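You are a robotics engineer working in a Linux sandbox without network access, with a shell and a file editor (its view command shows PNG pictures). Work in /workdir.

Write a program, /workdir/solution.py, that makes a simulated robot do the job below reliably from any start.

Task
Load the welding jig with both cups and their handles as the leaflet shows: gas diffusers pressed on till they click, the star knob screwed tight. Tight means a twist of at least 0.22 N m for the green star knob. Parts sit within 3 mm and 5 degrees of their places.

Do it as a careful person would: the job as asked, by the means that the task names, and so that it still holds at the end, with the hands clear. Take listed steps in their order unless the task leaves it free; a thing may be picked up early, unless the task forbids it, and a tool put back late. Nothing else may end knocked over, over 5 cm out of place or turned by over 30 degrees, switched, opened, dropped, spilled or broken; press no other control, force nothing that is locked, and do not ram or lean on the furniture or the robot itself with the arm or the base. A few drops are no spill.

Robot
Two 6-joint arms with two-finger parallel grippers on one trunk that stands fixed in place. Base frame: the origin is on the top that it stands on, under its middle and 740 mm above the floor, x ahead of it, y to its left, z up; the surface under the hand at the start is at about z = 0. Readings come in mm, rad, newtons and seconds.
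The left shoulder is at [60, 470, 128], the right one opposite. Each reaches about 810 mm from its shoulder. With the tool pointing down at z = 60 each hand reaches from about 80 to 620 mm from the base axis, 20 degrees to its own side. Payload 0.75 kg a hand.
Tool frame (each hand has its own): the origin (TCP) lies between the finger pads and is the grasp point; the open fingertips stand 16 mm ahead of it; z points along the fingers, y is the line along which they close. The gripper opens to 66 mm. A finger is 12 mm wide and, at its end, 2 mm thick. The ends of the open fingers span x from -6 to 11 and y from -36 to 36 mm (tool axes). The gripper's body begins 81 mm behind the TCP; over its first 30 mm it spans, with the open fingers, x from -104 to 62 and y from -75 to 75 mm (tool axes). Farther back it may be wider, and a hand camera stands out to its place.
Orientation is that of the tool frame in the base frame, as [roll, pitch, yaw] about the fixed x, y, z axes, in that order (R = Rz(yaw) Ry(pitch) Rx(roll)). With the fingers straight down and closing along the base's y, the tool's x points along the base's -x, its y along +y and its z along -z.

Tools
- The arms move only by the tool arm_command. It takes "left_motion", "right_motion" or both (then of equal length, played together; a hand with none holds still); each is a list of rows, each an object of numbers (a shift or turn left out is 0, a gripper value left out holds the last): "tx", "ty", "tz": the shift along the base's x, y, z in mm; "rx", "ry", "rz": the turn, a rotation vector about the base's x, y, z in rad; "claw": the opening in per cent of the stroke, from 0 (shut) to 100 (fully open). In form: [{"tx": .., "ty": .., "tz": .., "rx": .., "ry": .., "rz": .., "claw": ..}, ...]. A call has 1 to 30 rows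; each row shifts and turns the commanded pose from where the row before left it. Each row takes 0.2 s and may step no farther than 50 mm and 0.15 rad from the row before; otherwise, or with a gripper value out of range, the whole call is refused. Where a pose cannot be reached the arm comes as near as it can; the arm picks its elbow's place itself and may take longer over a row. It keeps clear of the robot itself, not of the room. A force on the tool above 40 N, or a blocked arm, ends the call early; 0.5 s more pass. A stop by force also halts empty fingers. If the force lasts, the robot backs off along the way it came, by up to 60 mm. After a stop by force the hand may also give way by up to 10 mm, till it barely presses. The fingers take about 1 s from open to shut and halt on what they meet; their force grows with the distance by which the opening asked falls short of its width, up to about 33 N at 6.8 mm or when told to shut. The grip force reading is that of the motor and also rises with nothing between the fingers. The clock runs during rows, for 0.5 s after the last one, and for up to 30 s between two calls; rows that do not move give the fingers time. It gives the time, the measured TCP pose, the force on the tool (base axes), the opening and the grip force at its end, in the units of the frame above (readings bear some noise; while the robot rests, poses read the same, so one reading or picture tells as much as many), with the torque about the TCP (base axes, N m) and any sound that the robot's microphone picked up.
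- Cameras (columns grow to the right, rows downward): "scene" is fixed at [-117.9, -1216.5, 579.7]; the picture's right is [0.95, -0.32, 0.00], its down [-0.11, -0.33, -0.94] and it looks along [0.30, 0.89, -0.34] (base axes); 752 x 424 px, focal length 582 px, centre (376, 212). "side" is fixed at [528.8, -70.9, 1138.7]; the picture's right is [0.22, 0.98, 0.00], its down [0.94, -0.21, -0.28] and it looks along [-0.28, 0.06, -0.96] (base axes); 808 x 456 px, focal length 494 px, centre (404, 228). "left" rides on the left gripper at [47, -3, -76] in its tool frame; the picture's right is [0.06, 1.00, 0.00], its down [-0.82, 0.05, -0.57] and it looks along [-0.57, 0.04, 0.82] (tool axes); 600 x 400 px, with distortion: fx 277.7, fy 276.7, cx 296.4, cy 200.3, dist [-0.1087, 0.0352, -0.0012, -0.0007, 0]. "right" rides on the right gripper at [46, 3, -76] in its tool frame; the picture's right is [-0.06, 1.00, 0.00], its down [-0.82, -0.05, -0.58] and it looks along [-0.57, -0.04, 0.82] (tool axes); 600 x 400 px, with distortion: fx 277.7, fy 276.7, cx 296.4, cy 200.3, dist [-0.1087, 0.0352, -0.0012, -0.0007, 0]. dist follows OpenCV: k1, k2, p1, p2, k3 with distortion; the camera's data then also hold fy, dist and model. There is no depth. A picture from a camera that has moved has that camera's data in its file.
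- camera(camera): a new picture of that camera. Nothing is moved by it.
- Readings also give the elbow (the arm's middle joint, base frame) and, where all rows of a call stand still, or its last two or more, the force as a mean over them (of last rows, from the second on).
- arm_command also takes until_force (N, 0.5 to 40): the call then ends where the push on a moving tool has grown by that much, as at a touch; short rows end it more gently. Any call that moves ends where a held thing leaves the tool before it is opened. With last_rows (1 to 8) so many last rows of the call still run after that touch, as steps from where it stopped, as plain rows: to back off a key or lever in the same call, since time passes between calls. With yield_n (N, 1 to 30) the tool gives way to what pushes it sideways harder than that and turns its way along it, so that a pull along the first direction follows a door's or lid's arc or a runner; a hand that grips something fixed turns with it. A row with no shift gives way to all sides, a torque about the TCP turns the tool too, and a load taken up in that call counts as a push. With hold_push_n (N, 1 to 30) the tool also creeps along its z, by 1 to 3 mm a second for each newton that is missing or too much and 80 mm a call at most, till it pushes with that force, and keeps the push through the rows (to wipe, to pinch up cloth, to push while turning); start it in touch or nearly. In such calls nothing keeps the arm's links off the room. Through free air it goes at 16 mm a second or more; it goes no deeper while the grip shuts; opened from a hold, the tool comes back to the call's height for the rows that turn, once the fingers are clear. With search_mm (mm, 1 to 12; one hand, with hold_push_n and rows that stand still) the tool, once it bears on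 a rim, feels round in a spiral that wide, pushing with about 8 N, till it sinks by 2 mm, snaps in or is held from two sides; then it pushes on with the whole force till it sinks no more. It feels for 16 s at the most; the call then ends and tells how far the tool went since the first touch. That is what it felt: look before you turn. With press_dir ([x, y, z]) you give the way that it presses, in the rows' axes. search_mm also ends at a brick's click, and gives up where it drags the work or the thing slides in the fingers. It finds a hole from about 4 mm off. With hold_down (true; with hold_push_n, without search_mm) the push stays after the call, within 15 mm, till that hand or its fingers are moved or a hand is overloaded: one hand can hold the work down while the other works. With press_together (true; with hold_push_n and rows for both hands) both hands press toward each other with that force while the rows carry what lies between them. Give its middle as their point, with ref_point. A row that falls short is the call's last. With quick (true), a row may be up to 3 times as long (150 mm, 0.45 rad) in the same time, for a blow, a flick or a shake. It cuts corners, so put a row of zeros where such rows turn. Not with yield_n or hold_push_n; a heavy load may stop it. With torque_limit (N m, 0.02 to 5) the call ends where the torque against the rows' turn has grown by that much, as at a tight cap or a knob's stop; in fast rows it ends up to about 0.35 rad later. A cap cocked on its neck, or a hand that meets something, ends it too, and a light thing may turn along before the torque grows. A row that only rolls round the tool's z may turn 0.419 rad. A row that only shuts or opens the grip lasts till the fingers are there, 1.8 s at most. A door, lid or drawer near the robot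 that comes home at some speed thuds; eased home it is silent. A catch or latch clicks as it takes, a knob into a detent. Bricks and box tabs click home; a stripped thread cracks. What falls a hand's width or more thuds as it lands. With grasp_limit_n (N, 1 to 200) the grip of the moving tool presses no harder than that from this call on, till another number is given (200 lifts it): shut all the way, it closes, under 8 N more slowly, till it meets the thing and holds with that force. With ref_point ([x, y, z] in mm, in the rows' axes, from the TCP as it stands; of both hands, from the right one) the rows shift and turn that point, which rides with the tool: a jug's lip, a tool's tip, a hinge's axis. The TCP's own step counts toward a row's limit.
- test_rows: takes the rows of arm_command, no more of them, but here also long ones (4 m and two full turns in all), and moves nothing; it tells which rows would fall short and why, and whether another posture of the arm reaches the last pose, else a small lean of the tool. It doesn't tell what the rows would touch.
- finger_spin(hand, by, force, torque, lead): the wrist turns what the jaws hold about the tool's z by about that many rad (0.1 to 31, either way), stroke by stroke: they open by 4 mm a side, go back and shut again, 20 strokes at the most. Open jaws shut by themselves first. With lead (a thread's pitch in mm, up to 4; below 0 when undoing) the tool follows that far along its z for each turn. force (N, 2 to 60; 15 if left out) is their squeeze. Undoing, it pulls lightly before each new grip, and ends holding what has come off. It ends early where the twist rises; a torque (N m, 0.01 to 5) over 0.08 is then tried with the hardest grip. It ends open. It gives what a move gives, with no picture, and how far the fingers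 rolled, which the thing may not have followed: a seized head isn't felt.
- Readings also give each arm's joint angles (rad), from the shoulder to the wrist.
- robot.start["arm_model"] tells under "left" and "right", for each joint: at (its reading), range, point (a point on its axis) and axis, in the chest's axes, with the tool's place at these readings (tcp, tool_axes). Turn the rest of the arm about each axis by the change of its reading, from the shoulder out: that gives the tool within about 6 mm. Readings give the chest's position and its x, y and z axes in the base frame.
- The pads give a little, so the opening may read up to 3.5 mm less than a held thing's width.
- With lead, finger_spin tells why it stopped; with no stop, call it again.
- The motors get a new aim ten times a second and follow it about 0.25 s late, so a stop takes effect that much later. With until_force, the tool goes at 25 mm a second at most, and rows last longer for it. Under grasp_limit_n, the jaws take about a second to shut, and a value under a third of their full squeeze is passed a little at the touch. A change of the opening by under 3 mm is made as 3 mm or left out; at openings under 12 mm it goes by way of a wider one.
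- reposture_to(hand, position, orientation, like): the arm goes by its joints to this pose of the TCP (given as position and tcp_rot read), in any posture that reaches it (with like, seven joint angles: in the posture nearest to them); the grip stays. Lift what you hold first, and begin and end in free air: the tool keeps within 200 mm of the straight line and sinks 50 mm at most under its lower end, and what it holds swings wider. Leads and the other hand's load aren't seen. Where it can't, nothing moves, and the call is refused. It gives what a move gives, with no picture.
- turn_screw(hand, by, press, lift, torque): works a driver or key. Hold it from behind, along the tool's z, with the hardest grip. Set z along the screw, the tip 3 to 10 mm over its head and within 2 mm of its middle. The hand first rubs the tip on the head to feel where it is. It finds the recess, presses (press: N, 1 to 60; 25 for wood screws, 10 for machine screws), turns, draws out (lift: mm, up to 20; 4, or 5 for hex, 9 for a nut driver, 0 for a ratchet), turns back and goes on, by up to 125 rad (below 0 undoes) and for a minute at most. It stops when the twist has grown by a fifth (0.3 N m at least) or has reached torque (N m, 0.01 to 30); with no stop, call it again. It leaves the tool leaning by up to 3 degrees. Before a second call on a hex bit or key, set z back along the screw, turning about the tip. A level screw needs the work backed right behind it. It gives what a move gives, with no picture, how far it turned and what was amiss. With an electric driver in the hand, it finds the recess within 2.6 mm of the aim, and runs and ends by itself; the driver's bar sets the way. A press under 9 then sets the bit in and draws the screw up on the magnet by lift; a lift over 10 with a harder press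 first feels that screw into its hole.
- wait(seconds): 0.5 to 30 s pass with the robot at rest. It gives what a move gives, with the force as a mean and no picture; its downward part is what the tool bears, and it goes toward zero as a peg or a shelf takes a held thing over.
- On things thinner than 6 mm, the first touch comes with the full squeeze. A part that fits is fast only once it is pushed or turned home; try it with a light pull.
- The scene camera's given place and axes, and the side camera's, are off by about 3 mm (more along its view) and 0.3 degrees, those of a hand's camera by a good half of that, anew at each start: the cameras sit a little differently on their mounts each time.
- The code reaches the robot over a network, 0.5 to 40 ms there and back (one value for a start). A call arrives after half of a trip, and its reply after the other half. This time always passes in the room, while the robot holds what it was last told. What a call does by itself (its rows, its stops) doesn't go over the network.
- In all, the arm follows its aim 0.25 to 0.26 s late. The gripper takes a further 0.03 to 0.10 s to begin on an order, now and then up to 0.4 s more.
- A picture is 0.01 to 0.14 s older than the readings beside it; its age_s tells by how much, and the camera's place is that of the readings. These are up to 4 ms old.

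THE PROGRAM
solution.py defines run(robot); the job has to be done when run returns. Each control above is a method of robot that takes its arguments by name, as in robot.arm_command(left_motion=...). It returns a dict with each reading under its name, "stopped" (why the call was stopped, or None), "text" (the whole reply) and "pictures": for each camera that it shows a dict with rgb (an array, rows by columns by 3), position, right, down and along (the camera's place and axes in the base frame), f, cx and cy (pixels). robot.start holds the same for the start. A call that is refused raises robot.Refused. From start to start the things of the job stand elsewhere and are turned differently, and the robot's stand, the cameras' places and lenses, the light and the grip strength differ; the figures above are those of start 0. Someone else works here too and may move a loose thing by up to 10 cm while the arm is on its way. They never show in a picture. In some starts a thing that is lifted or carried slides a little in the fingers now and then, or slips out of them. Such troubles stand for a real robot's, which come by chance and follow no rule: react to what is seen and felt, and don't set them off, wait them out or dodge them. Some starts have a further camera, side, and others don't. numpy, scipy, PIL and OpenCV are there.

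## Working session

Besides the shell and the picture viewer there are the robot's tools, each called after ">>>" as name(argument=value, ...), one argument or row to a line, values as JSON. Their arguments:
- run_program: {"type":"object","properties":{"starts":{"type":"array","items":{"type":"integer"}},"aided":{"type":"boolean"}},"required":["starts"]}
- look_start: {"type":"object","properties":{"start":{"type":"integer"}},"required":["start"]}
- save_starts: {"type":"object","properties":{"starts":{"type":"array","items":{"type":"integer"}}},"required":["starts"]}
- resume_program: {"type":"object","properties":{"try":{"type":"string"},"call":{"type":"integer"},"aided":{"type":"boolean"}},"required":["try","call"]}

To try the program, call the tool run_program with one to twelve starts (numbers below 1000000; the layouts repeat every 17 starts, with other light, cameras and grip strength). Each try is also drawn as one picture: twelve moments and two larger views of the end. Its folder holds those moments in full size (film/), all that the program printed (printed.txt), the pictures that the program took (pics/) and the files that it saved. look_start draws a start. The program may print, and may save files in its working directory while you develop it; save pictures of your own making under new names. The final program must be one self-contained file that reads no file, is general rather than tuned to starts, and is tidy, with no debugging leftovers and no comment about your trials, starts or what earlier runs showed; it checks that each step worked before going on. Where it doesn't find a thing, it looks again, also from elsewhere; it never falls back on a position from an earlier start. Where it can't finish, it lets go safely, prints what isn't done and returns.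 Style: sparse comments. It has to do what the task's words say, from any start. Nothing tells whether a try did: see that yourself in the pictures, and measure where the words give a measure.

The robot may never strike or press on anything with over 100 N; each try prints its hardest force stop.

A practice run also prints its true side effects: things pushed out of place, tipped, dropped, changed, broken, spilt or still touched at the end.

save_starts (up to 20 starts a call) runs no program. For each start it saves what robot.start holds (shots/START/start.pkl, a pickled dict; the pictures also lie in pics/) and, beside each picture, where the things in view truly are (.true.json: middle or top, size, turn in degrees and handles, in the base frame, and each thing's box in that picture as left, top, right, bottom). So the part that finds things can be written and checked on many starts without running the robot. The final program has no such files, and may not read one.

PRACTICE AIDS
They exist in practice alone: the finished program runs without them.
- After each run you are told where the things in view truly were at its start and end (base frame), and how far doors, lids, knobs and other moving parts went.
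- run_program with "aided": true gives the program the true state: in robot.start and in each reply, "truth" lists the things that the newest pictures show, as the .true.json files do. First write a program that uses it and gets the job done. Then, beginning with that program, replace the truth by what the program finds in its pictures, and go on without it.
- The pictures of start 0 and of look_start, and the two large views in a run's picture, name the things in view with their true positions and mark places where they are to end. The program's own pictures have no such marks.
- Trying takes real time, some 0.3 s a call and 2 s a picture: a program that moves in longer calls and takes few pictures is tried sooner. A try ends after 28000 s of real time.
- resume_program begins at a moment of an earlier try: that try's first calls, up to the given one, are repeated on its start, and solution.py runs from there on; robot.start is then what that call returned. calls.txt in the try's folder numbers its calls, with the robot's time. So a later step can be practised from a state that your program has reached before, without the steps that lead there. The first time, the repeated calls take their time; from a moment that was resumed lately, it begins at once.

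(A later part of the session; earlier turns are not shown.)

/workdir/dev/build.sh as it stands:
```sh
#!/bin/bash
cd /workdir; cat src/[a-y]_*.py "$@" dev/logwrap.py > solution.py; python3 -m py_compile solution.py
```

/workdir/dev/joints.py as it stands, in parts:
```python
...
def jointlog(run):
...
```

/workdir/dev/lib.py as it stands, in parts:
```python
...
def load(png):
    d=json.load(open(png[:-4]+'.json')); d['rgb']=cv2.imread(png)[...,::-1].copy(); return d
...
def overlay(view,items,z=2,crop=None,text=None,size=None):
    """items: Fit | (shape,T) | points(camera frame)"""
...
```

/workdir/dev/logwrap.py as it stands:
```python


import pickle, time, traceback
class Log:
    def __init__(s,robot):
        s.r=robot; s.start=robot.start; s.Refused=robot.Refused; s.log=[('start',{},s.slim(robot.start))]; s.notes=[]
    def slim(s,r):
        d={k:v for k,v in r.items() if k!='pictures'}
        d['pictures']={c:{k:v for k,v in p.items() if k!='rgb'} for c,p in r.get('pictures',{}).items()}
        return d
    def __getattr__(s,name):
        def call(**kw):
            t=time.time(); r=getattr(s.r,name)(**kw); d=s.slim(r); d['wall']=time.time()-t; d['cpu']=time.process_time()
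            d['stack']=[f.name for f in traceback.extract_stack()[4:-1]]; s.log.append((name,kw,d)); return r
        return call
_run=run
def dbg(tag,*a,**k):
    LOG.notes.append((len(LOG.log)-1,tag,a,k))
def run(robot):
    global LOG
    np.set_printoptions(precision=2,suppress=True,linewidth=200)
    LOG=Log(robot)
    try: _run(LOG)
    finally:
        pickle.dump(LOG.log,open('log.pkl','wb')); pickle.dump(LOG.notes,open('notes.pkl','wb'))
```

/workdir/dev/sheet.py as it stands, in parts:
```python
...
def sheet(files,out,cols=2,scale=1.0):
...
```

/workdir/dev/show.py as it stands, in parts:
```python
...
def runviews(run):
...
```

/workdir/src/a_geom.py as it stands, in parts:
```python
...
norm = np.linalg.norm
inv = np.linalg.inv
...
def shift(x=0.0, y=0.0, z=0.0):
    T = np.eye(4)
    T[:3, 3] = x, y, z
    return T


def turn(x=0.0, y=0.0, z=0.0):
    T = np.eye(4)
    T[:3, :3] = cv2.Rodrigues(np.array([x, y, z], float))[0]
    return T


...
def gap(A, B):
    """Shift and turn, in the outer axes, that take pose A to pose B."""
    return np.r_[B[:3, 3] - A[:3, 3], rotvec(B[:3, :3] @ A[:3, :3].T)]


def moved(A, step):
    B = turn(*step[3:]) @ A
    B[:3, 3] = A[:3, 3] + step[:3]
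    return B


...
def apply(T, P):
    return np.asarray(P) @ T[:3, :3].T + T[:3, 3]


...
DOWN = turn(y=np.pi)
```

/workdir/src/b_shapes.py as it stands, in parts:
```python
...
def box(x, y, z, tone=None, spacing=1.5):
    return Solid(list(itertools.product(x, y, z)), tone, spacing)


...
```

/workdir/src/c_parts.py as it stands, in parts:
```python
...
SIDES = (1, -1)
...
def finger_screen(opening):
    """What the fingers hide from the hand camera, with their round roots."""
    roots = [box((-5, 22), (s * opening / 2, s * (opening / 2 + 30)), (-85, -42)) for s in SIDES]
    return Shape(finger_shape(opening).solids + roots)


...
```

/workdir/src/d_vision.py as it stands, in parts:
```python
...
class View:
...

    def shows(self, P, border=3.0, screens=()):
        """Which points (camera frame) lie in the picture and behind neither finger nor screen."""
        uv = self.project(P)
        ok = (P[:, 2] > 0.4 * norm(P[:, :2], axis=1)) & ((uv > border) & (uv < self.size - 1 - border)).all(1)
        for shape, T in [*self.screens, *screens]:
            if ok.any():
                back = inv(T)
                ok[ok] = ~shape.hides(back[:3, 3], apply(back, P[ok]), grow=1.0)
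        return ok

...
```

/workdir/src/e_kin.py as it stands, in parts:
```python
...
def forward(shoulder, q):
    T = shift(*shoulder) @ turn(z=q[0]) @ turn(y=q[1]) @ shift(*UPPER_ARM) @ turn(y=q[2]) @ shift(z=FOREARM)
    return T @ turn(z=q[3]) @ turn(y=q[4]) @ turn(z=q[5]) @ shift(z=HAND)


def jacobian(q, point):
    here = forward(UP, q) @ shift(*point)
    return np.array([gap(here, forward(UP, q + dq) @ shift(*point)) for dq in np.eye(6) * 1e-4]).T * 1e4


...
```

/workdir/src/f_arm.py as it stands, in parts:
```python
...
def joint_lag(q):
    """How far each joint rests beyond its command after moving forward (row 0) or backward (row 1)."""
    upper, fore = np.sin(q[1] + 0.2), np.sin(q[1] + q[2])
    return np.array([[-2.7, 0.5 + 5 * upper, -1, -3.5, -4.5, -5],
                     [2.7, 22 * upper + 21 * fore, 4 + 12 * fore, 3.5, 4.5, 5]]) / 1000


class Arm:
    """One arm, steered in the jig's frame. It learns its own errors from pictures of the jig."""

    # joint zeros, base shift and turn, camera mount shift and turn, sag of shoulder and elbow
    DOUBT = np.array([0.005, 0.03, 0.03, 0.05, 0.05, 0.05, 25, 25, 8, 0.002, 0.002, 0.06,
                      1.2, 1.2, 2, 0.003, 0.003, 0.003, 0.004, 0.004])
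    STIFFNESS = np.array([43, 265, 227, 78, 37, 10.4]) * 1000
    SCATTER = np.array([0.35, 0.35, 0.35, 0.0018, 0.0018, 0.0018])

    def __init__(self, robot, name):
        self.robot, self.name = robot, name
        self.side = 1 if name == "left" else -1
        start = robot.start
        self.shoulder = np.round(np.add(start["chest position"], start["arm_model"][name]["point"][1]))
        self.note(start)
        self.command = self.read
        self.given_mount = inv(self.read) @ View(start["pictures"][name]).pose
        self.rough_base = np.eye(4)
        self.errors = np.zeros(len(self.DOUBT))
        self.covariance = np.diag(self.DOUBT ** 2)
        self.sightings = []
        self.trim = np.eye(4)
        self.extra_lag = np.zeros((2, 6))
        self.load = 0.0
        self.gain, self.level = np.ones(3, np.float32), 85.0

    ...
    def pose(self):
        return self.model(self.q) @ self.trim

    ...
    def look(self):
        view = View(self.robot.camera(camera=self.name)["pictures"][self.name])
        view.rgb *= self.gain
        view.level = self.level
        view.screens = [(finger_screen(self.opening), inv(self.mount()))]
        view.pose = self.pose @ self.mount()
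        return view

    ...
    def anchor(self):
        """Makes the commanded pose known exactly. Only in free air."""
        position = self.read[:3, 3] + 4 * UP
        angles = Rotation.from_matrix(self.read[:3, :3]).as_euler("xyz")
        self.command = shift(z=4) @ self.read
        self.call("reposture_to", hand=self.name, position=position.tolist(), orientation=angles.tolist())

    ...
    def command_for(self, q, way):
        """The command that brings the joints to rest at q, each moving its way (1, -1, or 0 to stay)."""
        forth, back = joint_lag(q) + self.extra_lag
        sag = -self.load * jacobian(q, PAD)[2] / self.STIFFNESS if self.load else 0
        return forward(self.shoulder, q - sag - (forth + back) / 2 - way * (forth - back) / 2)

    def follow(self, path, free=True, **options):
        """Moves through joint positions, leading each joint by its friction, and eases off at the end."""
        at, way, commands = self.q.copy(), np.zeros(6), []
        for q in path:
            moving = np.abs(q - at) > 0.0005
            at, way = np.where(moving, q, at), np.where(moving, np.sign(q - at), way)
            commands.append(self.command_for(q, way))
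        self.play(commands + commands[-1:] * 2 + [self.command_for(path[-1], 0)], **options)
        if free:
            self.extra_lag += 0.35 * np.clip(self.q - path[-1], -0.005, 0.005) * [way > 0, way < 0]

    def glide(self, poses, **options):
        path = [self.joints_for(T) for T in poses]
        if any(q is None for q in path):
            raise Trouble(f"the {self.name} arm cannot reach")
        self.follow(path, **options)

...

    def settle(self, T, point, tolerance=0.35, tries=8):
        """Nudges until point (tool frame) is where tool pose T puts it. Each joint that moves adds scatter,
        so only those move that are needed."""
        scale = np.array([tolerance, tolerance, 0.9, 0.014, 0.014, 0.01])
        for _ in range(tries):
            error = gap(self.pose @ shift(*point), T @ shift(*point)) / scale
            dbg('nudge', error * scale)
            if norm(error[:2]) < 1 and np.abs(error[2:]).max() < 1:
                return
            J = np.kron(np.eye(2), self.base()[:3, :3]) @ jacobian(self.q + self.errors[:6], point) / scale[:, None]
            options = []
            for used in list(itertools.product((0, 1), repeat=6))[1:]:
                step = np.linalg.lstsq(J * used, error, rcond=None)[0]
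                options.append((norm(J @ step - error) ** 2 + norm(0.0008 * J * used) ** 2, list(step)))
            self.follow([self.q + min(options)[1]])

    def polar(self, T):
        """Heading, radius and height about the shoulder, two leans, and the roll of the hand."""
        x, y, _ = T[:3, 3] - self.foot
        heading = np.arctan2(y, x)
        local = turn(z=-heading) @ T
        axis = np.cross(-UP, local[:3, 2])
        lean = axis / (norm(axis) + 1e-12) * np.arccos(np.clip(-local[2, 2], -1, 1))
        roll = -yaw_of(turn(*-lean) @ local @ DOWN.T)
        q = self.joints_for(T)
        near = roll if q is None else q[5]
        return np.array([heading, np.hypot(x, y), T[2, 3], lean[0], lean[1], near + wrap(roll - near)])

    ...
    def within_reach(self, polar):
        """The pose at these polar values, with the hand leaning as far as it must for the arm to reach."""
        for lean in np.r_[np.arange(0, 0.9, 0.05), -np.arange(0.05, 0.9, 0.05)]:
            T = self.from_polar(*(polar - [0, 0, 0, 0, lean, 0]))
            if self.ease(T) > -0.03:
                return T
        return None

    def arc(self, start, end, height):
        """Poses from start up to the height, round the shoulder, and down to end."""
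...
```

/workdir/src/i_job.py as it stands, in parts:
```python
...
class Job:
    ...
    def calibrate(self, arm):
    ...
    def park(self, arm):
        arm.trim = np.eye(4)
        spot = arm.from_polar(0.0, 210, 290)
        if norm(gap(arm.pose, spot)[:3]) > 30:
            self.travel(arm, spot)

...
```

View /workdir/pics/s.png

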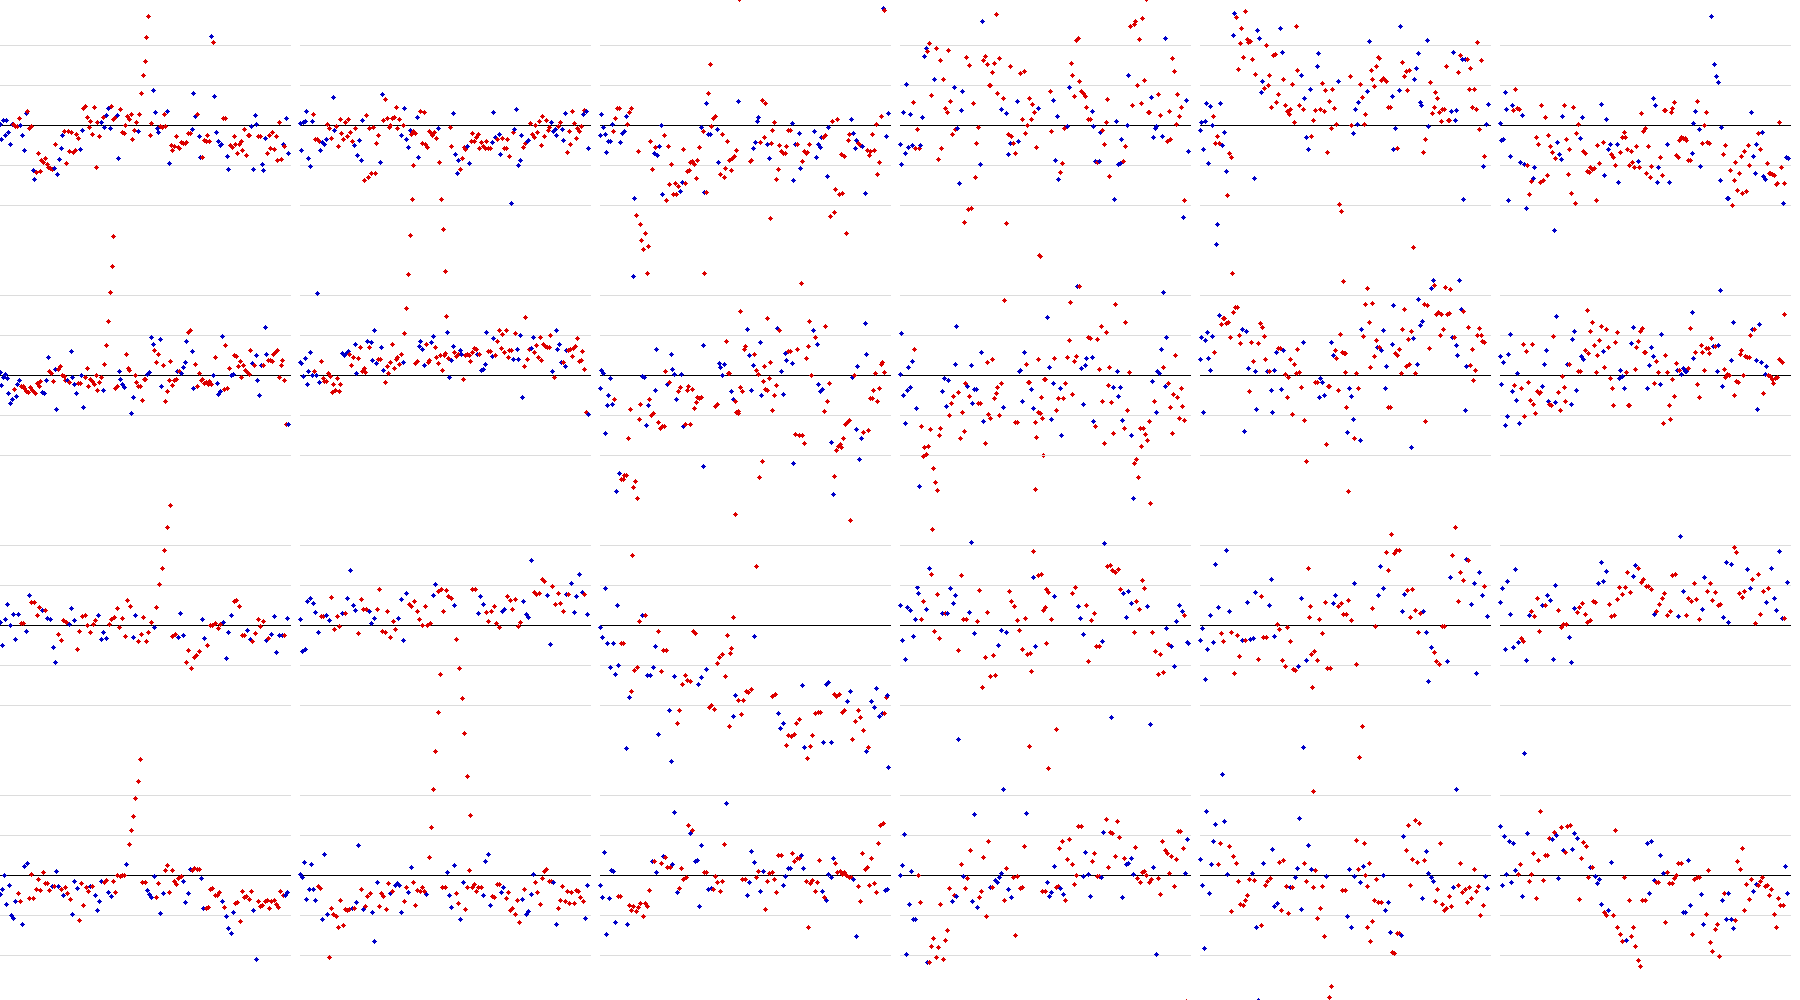

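```bash
cd /workdir/dev && export OMP_NUM_THREADS=1 OPENBLAS_NUM_THREADS=1 && python3 - <<'E'
from joints import *
np.set_printoptions(precision=2)
S=np.zeros(3); data=[]
for run,side in [(a,b) for a in['010_start9','010_start3','010_start0','010_start2'] for b in('left','right')]:
    L=pickle.load(open('/workdir/runs/'+run+'/log.pkl','rb'))
    D=[d for d in jointlog(run) if d['side']==side and 4<=d['n']<30 and not any(c is None for c in d['cs']) and 'press' not in L[d['i']][2]['stack']]
    rows=[]
    for d in D:
        lead=d['cs'][-2]; way=np.sign(np.round(lead-d['cs'][-1],4)); lag=joint_lag(d['q'])
        pred=np.where(way>0,lead+lag[0],np.where(way<0,lead+lag[1],lead+lag.mean(0)))
        st=L[d['i']][2]['stack']
        rows.append((gap(forward(S,pred),forward(S,d['q'])),way,d['q'],'settle' if 'settle' in st else 'travel' if 'travel' in st else 'line',np.abs(d['q']-d['q0'])))
    data.append(rows)
for g in (0,.1,.2,.35,.5,.7):
    E={'settle':[],'travel':[],'line':[]}; W=[]
    for rows in data:
        m=np.zeros(6); w=[]
        for r,way,q,k,dq in rows:
            e=r-m; E[k].append(e); m=m+g*np.clip(e,-np.r_[2,2,3,.005,.005,.005],np.r_[2,2,3,.005,.005,.005])
            w.append((np.linalg.solve(jacobian(q,[0,0,0]),e)*np.where(way==0,np.nan,way)*1000,k))
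        W.append([np.nanmedian([x for x,k in w if k==kk],axis=0) for kk in E])
    print(g,*[(k,1.48*np.median(np.abs(v),axis=0)*[1,1,1,1000,1000,1000]) for k,v in E.items()])
    if g==.35:
        for w in W: print('   ',*np.round(w,1))
E
```

```text
0 ('settle', array([0.92, 1.26, 2.28, 4.81, 4.03, 3.8 ])) ('travel', array([1.07, 1.39, 1.9 , 3.57, 3.86, 4.83])) ('line', array([0.96, 1.39, 2.01, 3.97, 3.8 , 3.7 ]))
0.1 ('settle', array([0.59, 0.74, 1.03, 3.89, 3.14, 2.95])) ('travel', array([0.86, 0.97, 1.64, 3.55, 3.77, 4.24])) ('line', array([0.76, 0.87, 1.76, 3.89, 3.07, 3.65]))
0.2 ('settle', array([0.55, 0.69, 0.99, 3.75, 2.71, 3.13])) ('travel', array([0.82, 1.02, 1.63, 3.85, 3.7 , 4.53])) ('line', array([0.76, 0.88, 1.77, 3.75, 3.13, 3.65]))
0.35 ('settle', array([0.53, 0.66, 0.96, 3.77, 2.94, 3.28])) ('travel', array([0.86, 1.09, 1.51, 3.8 , 3.9 , 4.53])) ('line', array([0.78, 0.83, 1.63, 3.54, 3.08, 3.84]))
    [-1.2 -0.6  0.8 -2.2 -1.3  2.4] [ 1.5  1.7  0.7  0.2 -0.7  1. ] [-0.2 -1.2  2.5  0.3 -0.6  5. ]
    [-1.1 -1.3 -1.   1.2  0.5  3.3] [ 0.4 -0.2  0.6  2.4  1.3  3.2] [-0.3 -1.3  0.3  1.7  0.3  4. ]
    [-0.3  1.5  1.6  0.9  0.3  2. ] [ 2.2  2.1 -1.4  1.5  0.6  2.1] [ 0.3  1.2 -0.1  2.5 -2.9  2.2]
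    [-0.5  0.3  0.3 -0.6  1.4  3.8] [0.8 2.5 0.4 1.4 1.7 2.4] [-0.   0.7  2.5  0.1  0.8  2.3]
    [ nan -0.2  nan  1.2  1.1  2.7] [2.1 1.7 1.  2.7 1.7 1.3] [ 1.6  2.3 -0.7  1.7 -1.3  2.9]
    [ 1.4 -1.8 -1.5  2.4  1.3  0.9] [ 1.3  1.1  0.4  0.3 -0.5  1.7] [ 0.6 -0.8 -0.5  2.2 -0.   2.4]
    [ nan -0.6 -3.6  1.8  2.1  2.3] [ 3.3 -0.2  2.9  0.9  1.7  0.9] [-0.9 -0.   3.3  2.7  3.   1.9]
    [ nan -0.2  nan  0.1  3.1  0.6] [0.3 3.8 3.4 2.6 1.7 2.8] [-0.5  2.8 -1.3  1.6 -0.8  5.4]
0.5 ('settle', array([0.52, 0.7 , 0.91, 3.5 , 3.14, 3.36])) ('travel', array([0.89, 1.02, 1.76, 3.95, 4.05, 4.46])) ('line', array([0.78, 0.81, 1.52, 3.54, 3.1 , 4.11]))
0.7 ('settle', array([0.56, 0.73, 0.86, 3.32, 3.19, 3.39])) ('travel', array([0.96, 1.08, 1.7 , 4.09, 4.22, 4.34])) ('line', array([0.79, 0.86, 1.61, 3.72, 3.25, 4.32]))<stdin>:21: RuntimeWarning: All-NaN slice encountered
```

```bash
cd /workdir && python3 - <<'E'
import re
p='src/f_arm.py'; s=open(p).read()
s=s.replace('''    return np.array([[-2.7, 0.5 + 5 * upper, -1, -3.5, -4.5, -5],
                     [2.7, 22 * upper + 21 * fore, 4 + 12 * fore, 3.5, 4.5, 5]]) / 1000''','''    return np.array([[-2.6, 0.5 + 5 * upper, -0.5, -2.3, -4, -2.6],
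                     [2.6, 22 * upper + 21 * fore, 3.5 + 12 * fore, 2.3, 4, 2.6]]) / 1000''')
s=s.replace("self.extra_lag = np.zeros((2, 6))","self.drift = np.zeros(6)")
s=s.replace('''        forth, back = joint_lag(q) + self.extra_lag
''','''        forth, back = joint_lag(q)
''')
s=s.replace('''        return forward(self.shoulder, q - sag - (forth + back) / 2 - way * (forth - back) / 2)''','''        return moved(forward(self.shoulder, q - sag - (forth + back) / 2 - way * (forth - back) / 2), -self.drift)''')
s=s.replace('''            self.extra_lag += 0.35 * np.clip(self.q - path[-1], -0.005, 0.005) * [way > 0, way < 0]''','''            most = np.array([2, 2, 4, 0.006, 0.006, 0.006])
            self.drift += np.clip(gap(forward(self.shoulder, path[-1]), self.read), -most, most) * self.DRIFT_GAIN''')
s=s.replace('''    SCATTER = np.array(''','''    DRIFT_GAIN = np.array([0.3, 0.3, 0.5, 0.25, 0.25, 0.2])
    SCATTER = np.array(''')
a=s.index('    def settle('); b=s.index('    def polar(')
s=s[:a]+'''    def settle(self, T, point, tolerance, tries=4):
        """Nudges until point (tool frame) is where tool pose T puts it."""
        for _ in range(tries):
            error = gap(self.pose @ shift(*point), T @ shift(*point))
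            dbg('nudge', error)
            if norm(error[:2]) < tolerance and abs(error[2]) < 1.2 and norm(error[3:]) < 0.02:
                return
            self.glide([T])

'''+s[b:]
open(p,'w').write(s)
E
cat > dev/t4.py <<'E'
def run(robot):
    job=Job(robot)
    for a in job.arms:
        a.anchor()
        a.glide(a.arc(a.pose, shift(255, a.side*250, 280) @ turn(z=-a.side*np.pi/2) @ DOWN,0))
    for a in job.arms:
        job.calibrate(a); job.park(a)
    for a in job.arms:
        for h,r,z,roll in [(0.2,200,290,0),(-.6,200,290,0),(-1.35,200,290,0),(-1.35,390,280,0),(-.95,430,270,0),(-.55,400,280,0),(0.05,390,280,0),(-.2,330,280,-1.57),(-.7,330,280,-1.57),(-.9,380,280,1.57),(-.2,330,280,1.57)]:
            T=a.within_reach(np.array([h*a.side,r,z,0,0,roll*a.side]))
            a.glide(a.arc(a.pose,T,0),opening=0)
            v=job.look(a); dbg('survey',h,r,roll)
        job.park(a)
    robot.camera(camera='scene')
E
dev/build.sh dev/t4.py
```

```text
(no output)
```

>>> run_program(
  starts=[17,18,19,21,22,23,24,25],
  aided=true,
)

```text
start 17: the program ran to its end; ended at 117 s after 73 calls; force stops 0; side effects: none; picture: runs/012_start17/film.png
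truly, at the start (base frame, mm): copper nest middle [162.0, 162.0, 9.0], turned 32.0 degrees; blue handle block middle [462.0, 143.0, 23.0], turned 159.0 degrees; small steel cup middle [285.0, 236.0, 31.0], turned 16.0 degrees; small cup handle middle [392.0, 301.0, 6.0], turned 47.0 degrees; red pressure disc middle [478.0, 313.0, 16.0], turned -73.0 degrees; copper nest middle [361.0, -269.0, 9.0], turned 174.0 degrees; blue handle block middle [357.0, -357.0, 23.0], turned -50.0 degrees; small steel cup middle [288.0, -368.0, 31.0], turned 104.0 degrees; small cup handle middle [462.0, -286.0, 6.0], turned -111.0 degrees; red pressure disc middle [497.0, -354.0, 16.0], turned 99.0 degrees; grey clamp bar middle [447.0, 11.0, 6.0], turned -135.0 degrees; brass collar middle [265.0, 147.0, 6.0], turned -109.0 degrees; gas diffuser middle [215.0, 385.0, 27.0], turned -49.0 degrees; gas diffuser middle [169.0, -290.0, 27.0], turned -10.0 degrees; green star knob middle [439.0, -176.0, 12.0], turned 177.0 degrees; leaflet middle [653.0, -69.0, 133.0], turned -88.0 degrees
truly, at the end (base frame, mm): copper nest middle [162.0, 162.0, 9.0], turned 32.0 degrees; blue handle block middle [462.0, 143.0, 23.0], turned 159.0 degrees; small steel cup middle [285.0, 236.0, 31.0], turned 16.0 degrees; small cup handle middle [392.0, 301.0, 6.0], turned 47.0 degrees; red pressure disc middle [478.0, 313.0, 16.0], turned -73.0 degrees; copper nest middle [361.0, -269.0, 9.0], turned 174.0 degrees; blue handle block middle [357.0, -357.0, 23.0], turned -50.0 degrees; small steel cup middle [288.0, -368.0, 31.0], turned 104.0 degrees; small cup handle middle [462.0, -286.0, 6.0], turned -111.0 degrees; red pressure disc middle [497.0, -354.0, 16.0], turned 99.0 degrees; grey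 clamp bar middle [447.0, 11.0, 6.0], turned -135.0 degrees; brass collar middle [265.0, 147.0, 6.0], turned -109.0 degrees; gas diffuser middle [215.0, 385.0, 27.0], turned -49.0 degrees; gas diffuser middle [169.0, -290.0, 27.0], turned -10.0 degrees; green star knob middle [439.0, -176.0, 12.0], turned 177.0 degrees

start 18: the program ran to its end; ended at 116 s after 73 calls; force stops 0; side effects: none; picture: runs/012_start18/film.png
truly, at the start (base frame, mm): copper nest middle [459.0, -107.0, 9.0], turned 170.0 degrees; blue handle block middle [466.0, 53.0, 23.0], turned 176.0 degrees; small steel cup middle [440.0, 259.0, 31.0], turned 15.0 degrees; small cup handle middle [326.0, 258.0, 6.0], turned 52.0 degrees; red pressure disc middle [356.0, 177.0, 16.0], turned 76.0 degrees; copper nest middle [494.0, -577.0, 9.0], turned -57.0 degrees; blue handle block middle [432.0, -183.0, 23.0], turned 11.0 degrees; small steel cup middle [568.0, -371.0, 31.0], turned 14.0 degrees; small cup handle middle [409.0, -328.0, 6.0], turned -123.0 degrees; red pressure disc middle [495.0, -453.0, 16.0], turned -77.0 degrees; grey clamp bar middle [186.0, -318.0, 6.0], turned -144.0 degrees; brass collar middle [265.0, 215.0, 6.0], turned -30.0 degrees; gas diffuser middle [280.0, 93.0, 27.0], turned 0.0 degrees; gas diffuser middle [411.0, -473.0, 27.0], turned 173.0 degrees; green star knob middle [231.0, -426.0, 12.0], turned 100.0 degrees; leaflet middle [638.0, -90.0, 133.0], turned -97.0 degrees
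truly, at the end (base frame, mm): copper nest middle [459.0, -107.0, 9.0], turned 170.0 degrees; blue handle block middle [466.0, 53.0, 23.0], turned 176.0 degrees; small steel cup middle [440.0, 259.0, 31.0], turned 15.0 degrees; small cup handle middle [326.0, 258.0, 6.0], turned 52.0 degrees; red pressure disc middle [356.0, 177.0, 16.0], turned 76.0 degrees; copper nest middle [494.0, -577.0, 9.0], turned -57.0 degrees; blue handle block middle [432.0, -183.0, 23.0], turned 11.0 degrees; small steel cup middle [568.0, -371.0, 31.0], turned 14.0 degrees; small cup handle middle [409.0, -328.0, 6.0], turned -123.0 degrees; red pressure disc middle [495.0, -453.0, 16.0], turned -77.0 degrees; grey clamp bar middle [186.0, -318.0, 6.0], turned -144.0 degrees; brass collar middle [265.0, 215.0, 6.0], turned -30.0 degrees; gas diffuser middle [280.0, 93.0, 27.0], turned 0.0 degrees; gas diffuser middle [411.0, -473.0, 27.0], turned 173.0 degrees; green star knob middle [231.0, -426.0, 12.0], turned 100.0 degrees

start 19: the program ran to its end; ended at 116 s after 73 calls; force stops 0; side effects: none; picture: runs/012_start19/film.png
truly, at the start (base frame, mm): copper nest middle [57.0, 179.0, 9.0], turned 48.0 degrees; blue handle block middle [84.0, 336.0, 23.0], turned 50.0 degrees; small steel cup middle [204.0, 275.0, 31.0], turned -83.0 degrees; small cup handle middle [306.0, 184.0, 6.0], turned 52.0 degrees; red pressure disc middle [373.0, 395.0, 16.0], turned -9.0 degrees; copper nest middle [29.0, -327.0, 9.0], turned 87.0 degrees; blue handle block middle [401.0, 12.0, 23.0], turned -25.0 degrees; small steel cup middle [493.0, -370.0, 31.0], turned -87.0 degrees; small cup handle middle [337.0, -318.0, 6.0], turned -99.0 degrees; red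 pressure disc middle [264.0, -391.0, 16.0], turned -27.0 degrees; grey clamp bar middle [165.0, -244.0, 6.0], turned -112.0 degrees; brass collar middle [90.0, 7.0, 6.0], turned -107.0 degrees; gas diffuser middle [376.0, 230.0, 27.0], turned 136.0 degrees; gas diffuser middle [250.0, -194.0, 27.0], turned -76.0 degrees; green star knob middle [393.0, -110.0, 12.0], turned 101.0 degrees; leaflet middle [549.0, 81.0, 133.0], turned -93.0 degrees
truly, at the end (base frame, mm): copper nest middle [57.0, 179.0, 9.0], turned 48.0 degrees; blue handle block middle [84.0, 336.0, 23.0], turned 50.0 degrees; small steel cup middle [204.0, 275.0, 31.0], turned -83.0 degrees; small cup handle middle [306.0, 184.0, 6.0], turned 52.0 degrees; red pressure disc middle [373.0, 395.0, 16.0], turned -9.0 degrees; copper nest middle [29.0, -327.0, 9.0], turned 87.0 degrees; blue handle block middle [401.0, 12.0, 23.0], turned -25.0 degrees; small steel cup middle [493.0, -370.0, 31.0], turned -87.0 degrees; small cup handle middle [337.0, -318.0, 6.0], turned -99.0 degrees; red pressure disc middle [264.0, -391.0, 16.0], turned -27.0 degrees; grey clamp bar middle [165.0, -244.0, 6.0], turned -112.0 degrees; brass collar middle [90.0, 7.0, 6.0], turned -107.0 degrees; gas diffuser middle [376.0, 230.0, 27.0], turned 136.0 degrees; gas diffuser middle [250.0, -194.0, 27.0], turned -76.0 degrees; green star knob middle [393.0, -110.0, 12.0], turned 101.0 degrees; espresso mug middle [565.0, 573.0, 31.0], turned 110.0 degrees

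start 21: the program ran to its end; ended at 116 s after 73 calls; force stops 0; side effects: none; picture: runs/012_start21/film.png
truly, at the start (base frame, mm): copper nest middle [202.0, 460.0, 9.0], turned -9.0 degrees; blue handle block middle [431.0, -71.0, 23.0], turned -46.0 degrees; small steel cup middle [287.0, 284.0, 31.0], turned -149.0 degrees; small cup handle middle [305.0, 360.0, 6.0], turned 115.0 degrees; red pressure disc middle [466.0, 166.0, 16.0], turned 4.0 degrees; copper nest middle [261.0, -222.0, 9.0], turned 78.0 degrees; blue handle block middle [267.0, -364.0, 23.0], turned -1.0 degrees; small steel cup middle [122.0, -175.0, 31.0], turned 49.0 degrees; small cup handle middle [342.0, -169.0, 6.0], turned -103.0 degrees; red pressure disc middle [412.0, -158.0, 16.0], turned -82.0 degrees; grey clamp bar middle [405.0, 50.0, 6.0], turned -88.0 degrees; brass collar middle [438.0, 227.0, 6.0], turned -148.0 degrees; gas diffuser middle [112.0, 194.0, 27.0], turned -149.0 degrees; gas diffuser middle [185.0, -186.0, 27.0], turned 93.0 degrees; green star knob middle [91.0, -278.0, 12.0], turned -149.0 degrees; espresso mug middle [623.0, 407.0, 31.0], turned -75.0 degrees
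truly, at the end (base frame, mm): copper nest middle [202.0, 460.0, 9.0], turned -9.0 degrees; blue handle block middle [431.0, -71.0, 23.0], turned -46.0 degrees; small steel cup middle [287.0, 284.0, 31.0], turned -149.0 degrees; small cup handle middle [305.0, 360.0, 6.0], turned 115.0 degrees; red pressure disc middle [466.0, 166.0, 16.0], turned 4.0 degrees; copper nest middle [261.0, -222.0, 9.0], turned 78.0 degrees; blue handle block middle [267.0, -364.0, 23.0], turned -1.0 degrees; small steel cup middle [122.0, -175.0, 31.0], turned 49.0 degrees; small cup handle middle [342.0, -169.0, 6.0], turned -103.0 degrees; red pressure disc middle [412.0, -158.0, 16.0], turned -82.0 degrees; grey clamp bar middle [405.0, 50.0, 6.0], turned -88.0 degrees; brass collar middle [438.0, 227.0, 6.0], turned -148.0 degrees; gas diffuser middle [112.0, 194.0, 27.0], turned -149.0 degrees; gas diffuser middle [185.0, -186.0, 27.0], turned 93.0 degrees; green star knob middle [91.0, -278.0, 12.0], turned -149.0 degrees; espresso mug middle [623.0, 407.0, 31.0], turned -75.0 degrees

start 22: the program ran to its end; ended at 118 s after 73 calls; force stops 0; side effects: none; picture: runs/012_start22/film.png
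truly, at the start (base frame, mm): copper nest middle [478.0, 283.0, 9.0], turned -141.0 degrees; blue handle block middle [411.0, -188.0, 23.0], turned 24.0 degrees; small steel cup middle [287.0, 222.0, 31.0], turned 171.0 degrees; small cup handle middle [295.0, 145.0, 6.0], turned 96.0 degrees; red pressure disc middle [81.0, 101.0, 16.0], turned 10.0 degrees; copper nest middle [342.0, -483.0, 9.0], turned -148.0 degrees; blue handle block middle [443.0, -100.0, 23.0], turned 147.0 degrees; small steel cup middle [317.0, -312.0, 31.0], turned -178.0 degrees; small cup handle middle [412.0, -402.0, 6.0], turned -92.0 degrees; red pressure disc middle [518.0, -472.0, 16.0], turned -46.0 degrees; grey clamp bar middle [384.0, -55.0, 6.0], turned -85.0 degrees; brass collar middle [261.0, 347.0, 6.0], turned 132.0 degrees; gas diffuser middle [363.0, 74.0, 27.0], turned 172.0 degrees; gas diffuser middle [419.0, -316.0, 27.0], turned -45.0 degrees; green star knob middle [418.0, 105.0, 12.0], turned -113.0 degrees; leaflet middle [617.0, -62.0, 133.0], turned -81.0 degrees
truly, at the end (base frame, mm): copper nest middle [478.0, 283.0, 9.0], turned -141.0 degrees; blue handle block middle [411.0, -188.0, 23.0], turned 24.0 degrees; small steel cup middle [287.0, 222.0, 31.0], turned 171.0 degrees; small cup handle middle [295.0, 145.0, 6.0], turned 96.0 degrees; red pressure disc middle [81.0, 101.0, 16.0], turned 10.0 degrees; copper nest middle [342.0, -483.0, 9.0], turned -148.0 degrees; blue handle block middle [443.0, -100.0, 23.0], turned 147.0 degrees; small steel cup middle [317.0, -312.0, 31.0], turned -178.0 degrees; small cup handle middle [412.0, -402.0, 6.0], turned -92.0 degrees; red pressure disc middle [518.0, -472.0, 16.0], turned -46.0 degrees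; grey clamp bar middle [384.0, -55.0, 6.0], turned -85.0 degrees; brass collar middle [261.0, 347.0, 6.0], turned 132.0 degrees; gas diffuser middle [363.0, 74.0, 27.0], turned 172.0 degrees; gas diffuser middle [419.0, -316.0, 27.0], turned -45.0 degrees; green star knob middle [418.0, 105.0, 12.0], turned -113.0 degrees; espresso mug middle [615.0, 473.0, 31.0], turned 110.0 degrees

start 23: the program ran to its end; ended at 116 s after 73 calls; force stops 0; side effects: none; picture: runs/012_start23/film.png
truly, at the start (base frame, mm): copper nest middle [323.0, 148.0, 9.0], turned -46.0 degrees; blue handle block middle [183.0, 223.0, 23.0], turned 53.0 degrees; small steel cup middle [225.0, 444.0, 31.0], turned 36.0 degrees; small cup handle middle [447.0, 254.0, 6.0], turned 109.0 degrees; red pressure disc middle [463.0, 332.0, 16.0], turned 72.0 degrees; copper nest middle [440.0, -180.0, 9.0], turned -76.0 degrees; blue handle block middle [310.0, -533.0, 23.0], turned -35.0 degrees; small steel cup middle [126.0, -317.0, 31.0], turned 62.0 degrees; small cup handle middle [387.0, -308.0, 6.0], turned -122.0 degrees; red pressure disc middle [146.0, -209.0, 16.0], turned 94.0 degrees; grey clamp bar middle [390.0, -35.0, 6.0], turned 48.0 degrees; brass collar middle [311.0, 293.0, 6.0], turned -64.0 degrees; gas diffuser middle [421.0, 125.0, 27.0], turned -107.0 degrees; gas diffuser middle [439.0, -307.0, 27.0], turned -46.0 degrees; green star knob middle [307.0, -360.0, 12.0], turned -147.0 degrees; leaflet middle [620.0, -37.0, 133.0], turned -93.0 degrees
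truly, at the end (base frame, mm): copper nest middle [323.0, 148.0, 9.0], turned -46.0 degrees; blue handle block middle [183.0, 223.0, 23.0], turned 53.0 degrees; small steel cup middle [225.0, 444.0, 31.0], turned 36.0 degrees; small cup handle middle [447.0, 254.0, 6.0], turned 109.0 degrees; red pressure disc middle [463.0, 332.0, 16.0], turned 72.0 degrees; copper nest middle [440.0, -180.0, 9.0], turned -76.0 degrees; blue handle block middle [310.0, -533.0, 23.0], turned -35.0 degrees; small steel cup middle [126.0, -317.0, 31.0], turned 62.0 degrees; small cup handle middle [387.0, -308.0, 6.0], turned -122.0 degrees; red pressure disc middle [146.0, -209.0, 16.0], turned 94.0 degrees; grey clamp bar middle [390.0, -35.0, 6.0], turned 48.0 degrees; brass collar middle [311.0, 293.0, 6.0], turned -64.0 degrees; gas diffuser middle [421.0, 125.0, 27.0], turned -107.0 degrees; gas diffuser middle [439.0, -307.0, 27.0], turned -46.0 degrees; green star knob middle [307.0, -360.0, 12.0], turned -147.0 degrees; espresso mug middle [615.0, 523.0, 31.0], turned 110.0 degrees

start 24: the program ran to its end; ended at 117 s after 73 calls; force stops 0; side effects: none; picture: runs/012_start24/film.png
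truly, at the start (base frame, mm): copper nest middle [285.0, 424.0, 9.0], turned 45.0 degrees; blue handle block middle [366.0, 147.0, 23.0], turned -55.0 degrees; small steel cup middle [358.0, 292.0, 31.0], turned -64.0 degrees; small cup handle middle [481.0, 157.0, 6.0], turned 82.0 degrees; red pressure disc middle [560.0, 240.0, 16.0], turned -5.0 degrees; copper nest middle [321.0, -286.0, 9.0], turned -161.0 degrees; blue handle block middle [572.0, -389.0, 23.0], turned 161.0 degrees; small steel cup middle [197.0, -447.0, 31.0], turned 96.0 degrees; small cup handle middle [423.0, -316.0, 6.0], turned -92.0 degrees; red pressure disc middle [170.0, -308.0, 16.0], turned 11.0 degrees; grey clamp bar middle [480.0, -21.0, 6.0], turned -81.0 degrees; brass collar middle [293.0, 231.0, 6.0], turned -27.0 degrees; gas diffuser middle [115.0, 2.0, 27.0], turned -15.0 degrees; gas diffuser middle [131.0, -192.0, 27.0], turned -82.0 degrees; green star knob middle [558.0, -445.0, 12.0], turned -2.0 degrees; leaflet middle [649.0, -47.0, 133.0], turned -85.0 degrees
truly, at the end (base frame, mm): copper nest middle [285.0, 424.0, 9.0], turned 45.0 degrees; blue handle block middle [366.0, 147.0, 23.0], turned -55.0 degrees; small steel cup middle [358.0, 292.0, 31.0], turned -64.0 degrees; small cup handle middle [481.0, 157.0, 6.0], turned 82.0 degrees; red pressure disc middle [560.0, 240.0, 16.0], turned -5.0 degrees; copper nest middle [321.0, -286.0, 9.0], turned -161.0 degrees; blue handle block middle [572.0, -389.0, 23.0], turned 161.0 degrees; small steel cup middle [197.0, -447.0, 31.0], turned 96.0 degrees; small cup handle middle [423.0, -316.0, 6.0], turned -92.0 degrees; red pressure disc middle [170.0, -308.0, 16.0], turned 11.0 degrees; grey clamp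 bar middle [480.0, -21.0, 6.0], turned -81.0 degrees; brass collar middle [293.0, 231.0, 6.0], turned -27.0 degrees; gas diffuser middle [115.0, 2.0, 27.0], turned -15.0 degrees; gas diffuser middle [131.0, -192.0, 27.0], turned -82.0 degrees; green star knob middle [558.0, -445.0, 12.0], turned -2.0 degrees

start 25: the program ran to its end; ended at 116 s after 73 calls; force stops 0; side effects: none; picture: runs/012_start25/film.png
truly, at the start (base frame, mm): copper nest middle [127.0, 217.0, 9.0], turned 57.0 degrees; blue handle block middle [361.0, 267.0, 23.0], turned -60.0 degrees; small steel cup middle [562.0, 345.0, 31.0], turned -37.0 degrees; small cup handle middle [423.0, 293.0, 6.0], turned 91.0 degrees; red pressure disc middle [346.0, 516.0, 16.0], turned 34.0 degrees; copper nest middle [150.0, -289.0, 9.0], turned 86.0 degrees; blue handle block middle [445.0, -44.0, 23.0], turned 178.0 degrees; small steel cup middle [168.0, -59.0, 31.0], turned 85.0 degrees; small cup handle middle [414.0, -131.0, 6.0], turned -72.0 degrees; red pressure disc middle [317.0, -403.0, 16.0], turned -40.0 degrees; grey clamp bar middle [448.0, 94.0, 6.0], turned -74.0 degrees; brass collar middle [477.0, 232.0, 6.0], turned -142.0 degrees; gas diffuser middle [386.0, 393.0, 27.0], turned -11.0 degrees; gas diffuser middle [503.0, -283.0, 27.0], turned 129.0 degrees; green star knob middle [315.0, -154.0, 12.0], turned -22.0 degrees; leaflet middle [626.0, 28.0, 133.0], turned -95.0 degrees
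truly, at the end (base frame, mm): copper nest middle [127.0, 217.0, 9.0], turned 57.0 degrees; blue handle block middle [361.0, 267.0, 23.0], turned -60.0 degrees; small steel cup middle [562.0, 345.0, 31.0], turned -37.0 degrees; small cup handle middle [423.0, 293.0, 6.0], turned 91.0 degrees; red pressure disc middle [346.0, 516.0, 16.0], turned 34.0 degrees; copper nest middle [150.0, -289.0, 9.0], turned 86.0 degrees; blue handle block middle [445.0, -44.0, 23.0], turned 178.0 degrees; small steel cup middle [168.0, -59.0, 31.0], turned 85.0 degrees; small cup handle middle [414.0, -131.0, 6.0], turned -72.0 degrees; red pressure disc middle [317.0, -403.0, 16.0], turned -40.0 degrees; grey clamp bar middle [448.0, 94.0, 6.0], turned -74.0 degrees; brass collar middle [477.0, 232.0, 6.0], turned -142.0 degrees; gas diffuser middle [386.0, 393.0, 27.0], turned -11.0 degrees; gas diffuser middle [503.0, -283.0, 27.0], turned 129.0 degrees; green star knob middle [315.0, -154.0, 12.0], turned -22.0 degrees
```

```bash
cd /workdir/dev && export OMP_NUM_THREADS=1 OPENBLAS_NUM_THREADS=1 && python3 - <<'E'
from show import *
ims=[]
idx,get,L,N=runviews('012_start25')
for i,t,a,k in N:
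    if t=='survey' and len(ims)<12:
        v=get(i); ims.append(overlay(v,[],z=.8,text=str(i)+str(a)))
sheet(ims,'/workdir/pics/s.png',4)
for r in sorted(glob.glob('/workdir/runs/012_*')):
    idx,get,L,N=runviews(os.path.basename(r)); T={}
    for c in L:
        for t in c[2].get('truth') or []:
            if 'mug' in t['name'] or 'leaf' in t['name']: T[t['name'][:4],tuple(t['centre'][:2])]=t['yaw'],t['size']
    print(r[-7:],[(k[0],k[1],v[0]) for k,v in T.items()],' '.join('%.2f'%a[1] for i,t,a,k in N if t=='jig' and i<26))
print(T)
E
```

```text
start17 [('leaf', (653.0, -69.0), -88.0), ('espr', (673.0, 307.0), -75.0), ('espr', (665.0, 523.0), 110.0)] 0.85 0.90 0.88 0.88 0.91 0.87 0.89 0.90 0.86 0.83
start18 [('leaf', (638.0, -90.0), -97.0), ('espr', (673.0, 257.0), -75.0), ('espr', (665.0, 473.0), 110.0)] 0.94 0.96 0.93 0.95 0.93 0.94 0.96 0.93 0.99 0.92
start19 [('leaf', (549.0, 81.0), -93.0), ('espr', (565.0, 573.0), 110.0), ('espr', (573.0, 357.0), -75.0)] 0.91 0.94 0.92 0.90 0.94 0.94 0.96 0.97 0.94 0.92
start21 [('espr', (623.0, 407.0), -75.0), ('leaf', (612.0, 62.0), -91.0)] 0.92 0.91 0.95 0.89 0.90 0.86 0.90 0.94 0.87 0.86
start22 [('leaf', (617.0, -62.0), -81.0), ('espr', (615.0, 473.0), 110.0), ('espr', (623.0, 257.0), -75.0)] 0.88 0.91 0.92 0.91 0.88 0.95 0.97 0.96 0.95 0.90
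start23 [('leaf', (620.0, -37.0), -93.0), ('espr', (623.0, 307.0), -75.0), ('espr', (615.0, 523.0), 110.0)] 0.92 0.96 0.96 0.94 0.92 0.97 0.96 0.96 0.98 0.81
start24 [('leaf', (649.0, -47.0), -85.0), ('espr', (673.0, 307.0), -75.0), ('espr', (665.0, 523.0), 110.0)] 0.81 0.85 0.87 0.78 0.86 0.89 0.96 0.94 0.95 0.45
start25 [('leaf', (626.0, 28.0), -95.0), ('espr', (673.0, 407.0), -75.0)] 0.93 0.95 0.96 0.93 0.90 0.90 0.94 0.95 0.90 0.85
{('leaf', (626.0, 28.0)): (-95.0, [420.0, 193.0, 265.0]), ('espr', (673.0, 407.0)): (-75.0, [77.0, 50.0, 62.0])}
```

View /workdir/pics/s.png

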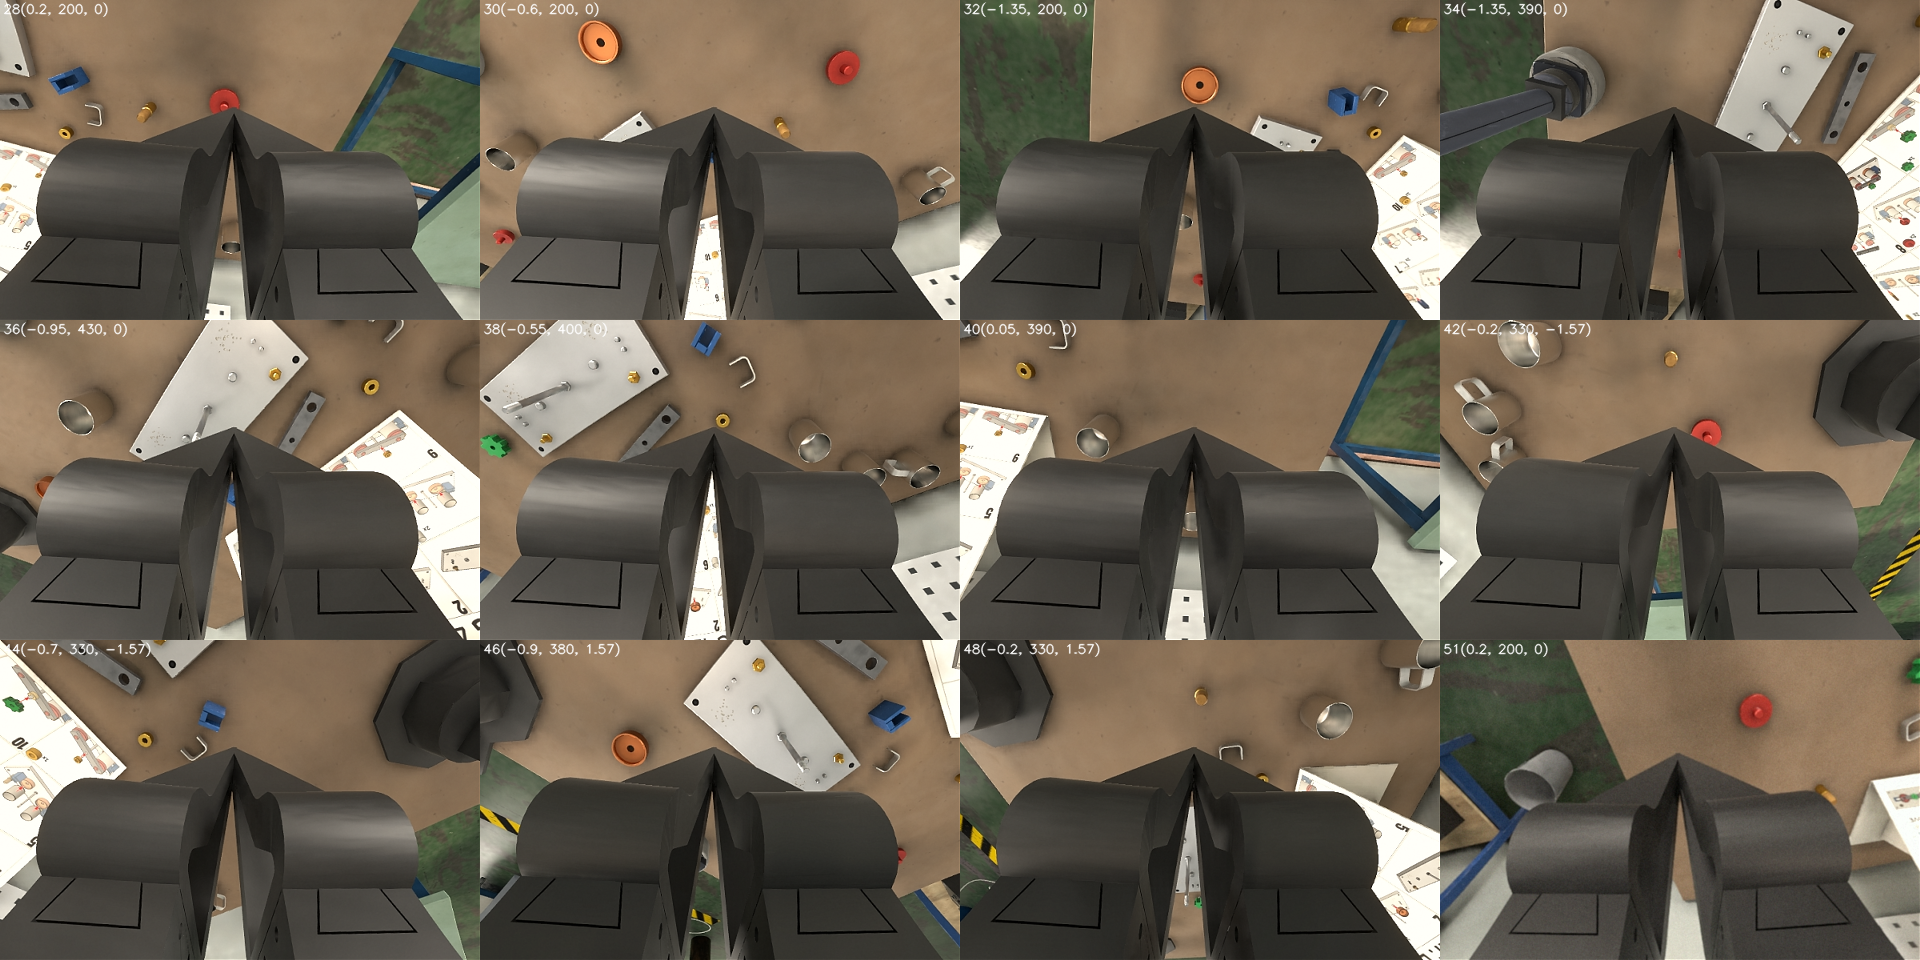

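```bash
cd /workdir && python3 - <<'E'
p='src/d_vision.py'; s=open(p).read()
s=s.replace('''    def shows(self, P''','''    def on_level(self, uv, z):
        """World points at height z that show at these pixels."""
        K = np.array([[self.focal[0], 0, self.centre[0]], [0, self.focal[1], self.centre[1]], [0, 0, 1]])
        xy = cv2.undistortPoints(np.reshape(uv, (-1, 1, 2)).astype(float), K, self.dist)[:, 0]
        rays = np.c_[xy, np.ones(len(xy))] @ self.pose[:3, :3].T
        return self.pose[:3, 3] + rays * (self.pose[2, 3] - z) / np.maximum(-rays[:, 2:], 0.01)

    def shows(self, P''')
open(p,'w').write(s)
p='src/c_parts.py'; s=open(p).read()
s=s.replace("roots = [box((-5, 22), (s * opening / 2, s * (opening / 2 + 30)), (-85, -42)) for s in SIDES]","roots = [box((-5, 29), (s * opening / 2, s * (opening / 2 + 27)), (-85, -47)) for s in SIDES]")
open(p,'w').write(s)
E
cd dev; export OMP_NUM_THREADS=1 OPENBLAS_NUM_THREADS=1; python3 - <<'E'
from show import *
ims=[]
for run,ii in [('012_start25',[30,51,12]),('010_start9',[104,228,278])]:
    idx,get,L,N=runviews(run)
    for i in ii:
        i=min(idx,key=lambda j:abs(j-i)); v=get(i)
        uv=np.mgrid[2:600:4,2:400:4].T.reshape(-1,2)
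        free=v.shows(apply(inv(v.pose),v.on_level(uv,0))).reshape(100,150)
        im=overlay(v,[],z=1,text=str(i)); m=cv2.resize(free.astype('u1'),(600,400),interpolation=0)==0
        im[m,2]=np.minimum(im[m,2].astype(int)+60,255); ims.append(im)
sheet(ims,'/workdir/pics/s.png',3,.8)
E
```

```text
(no output)
```

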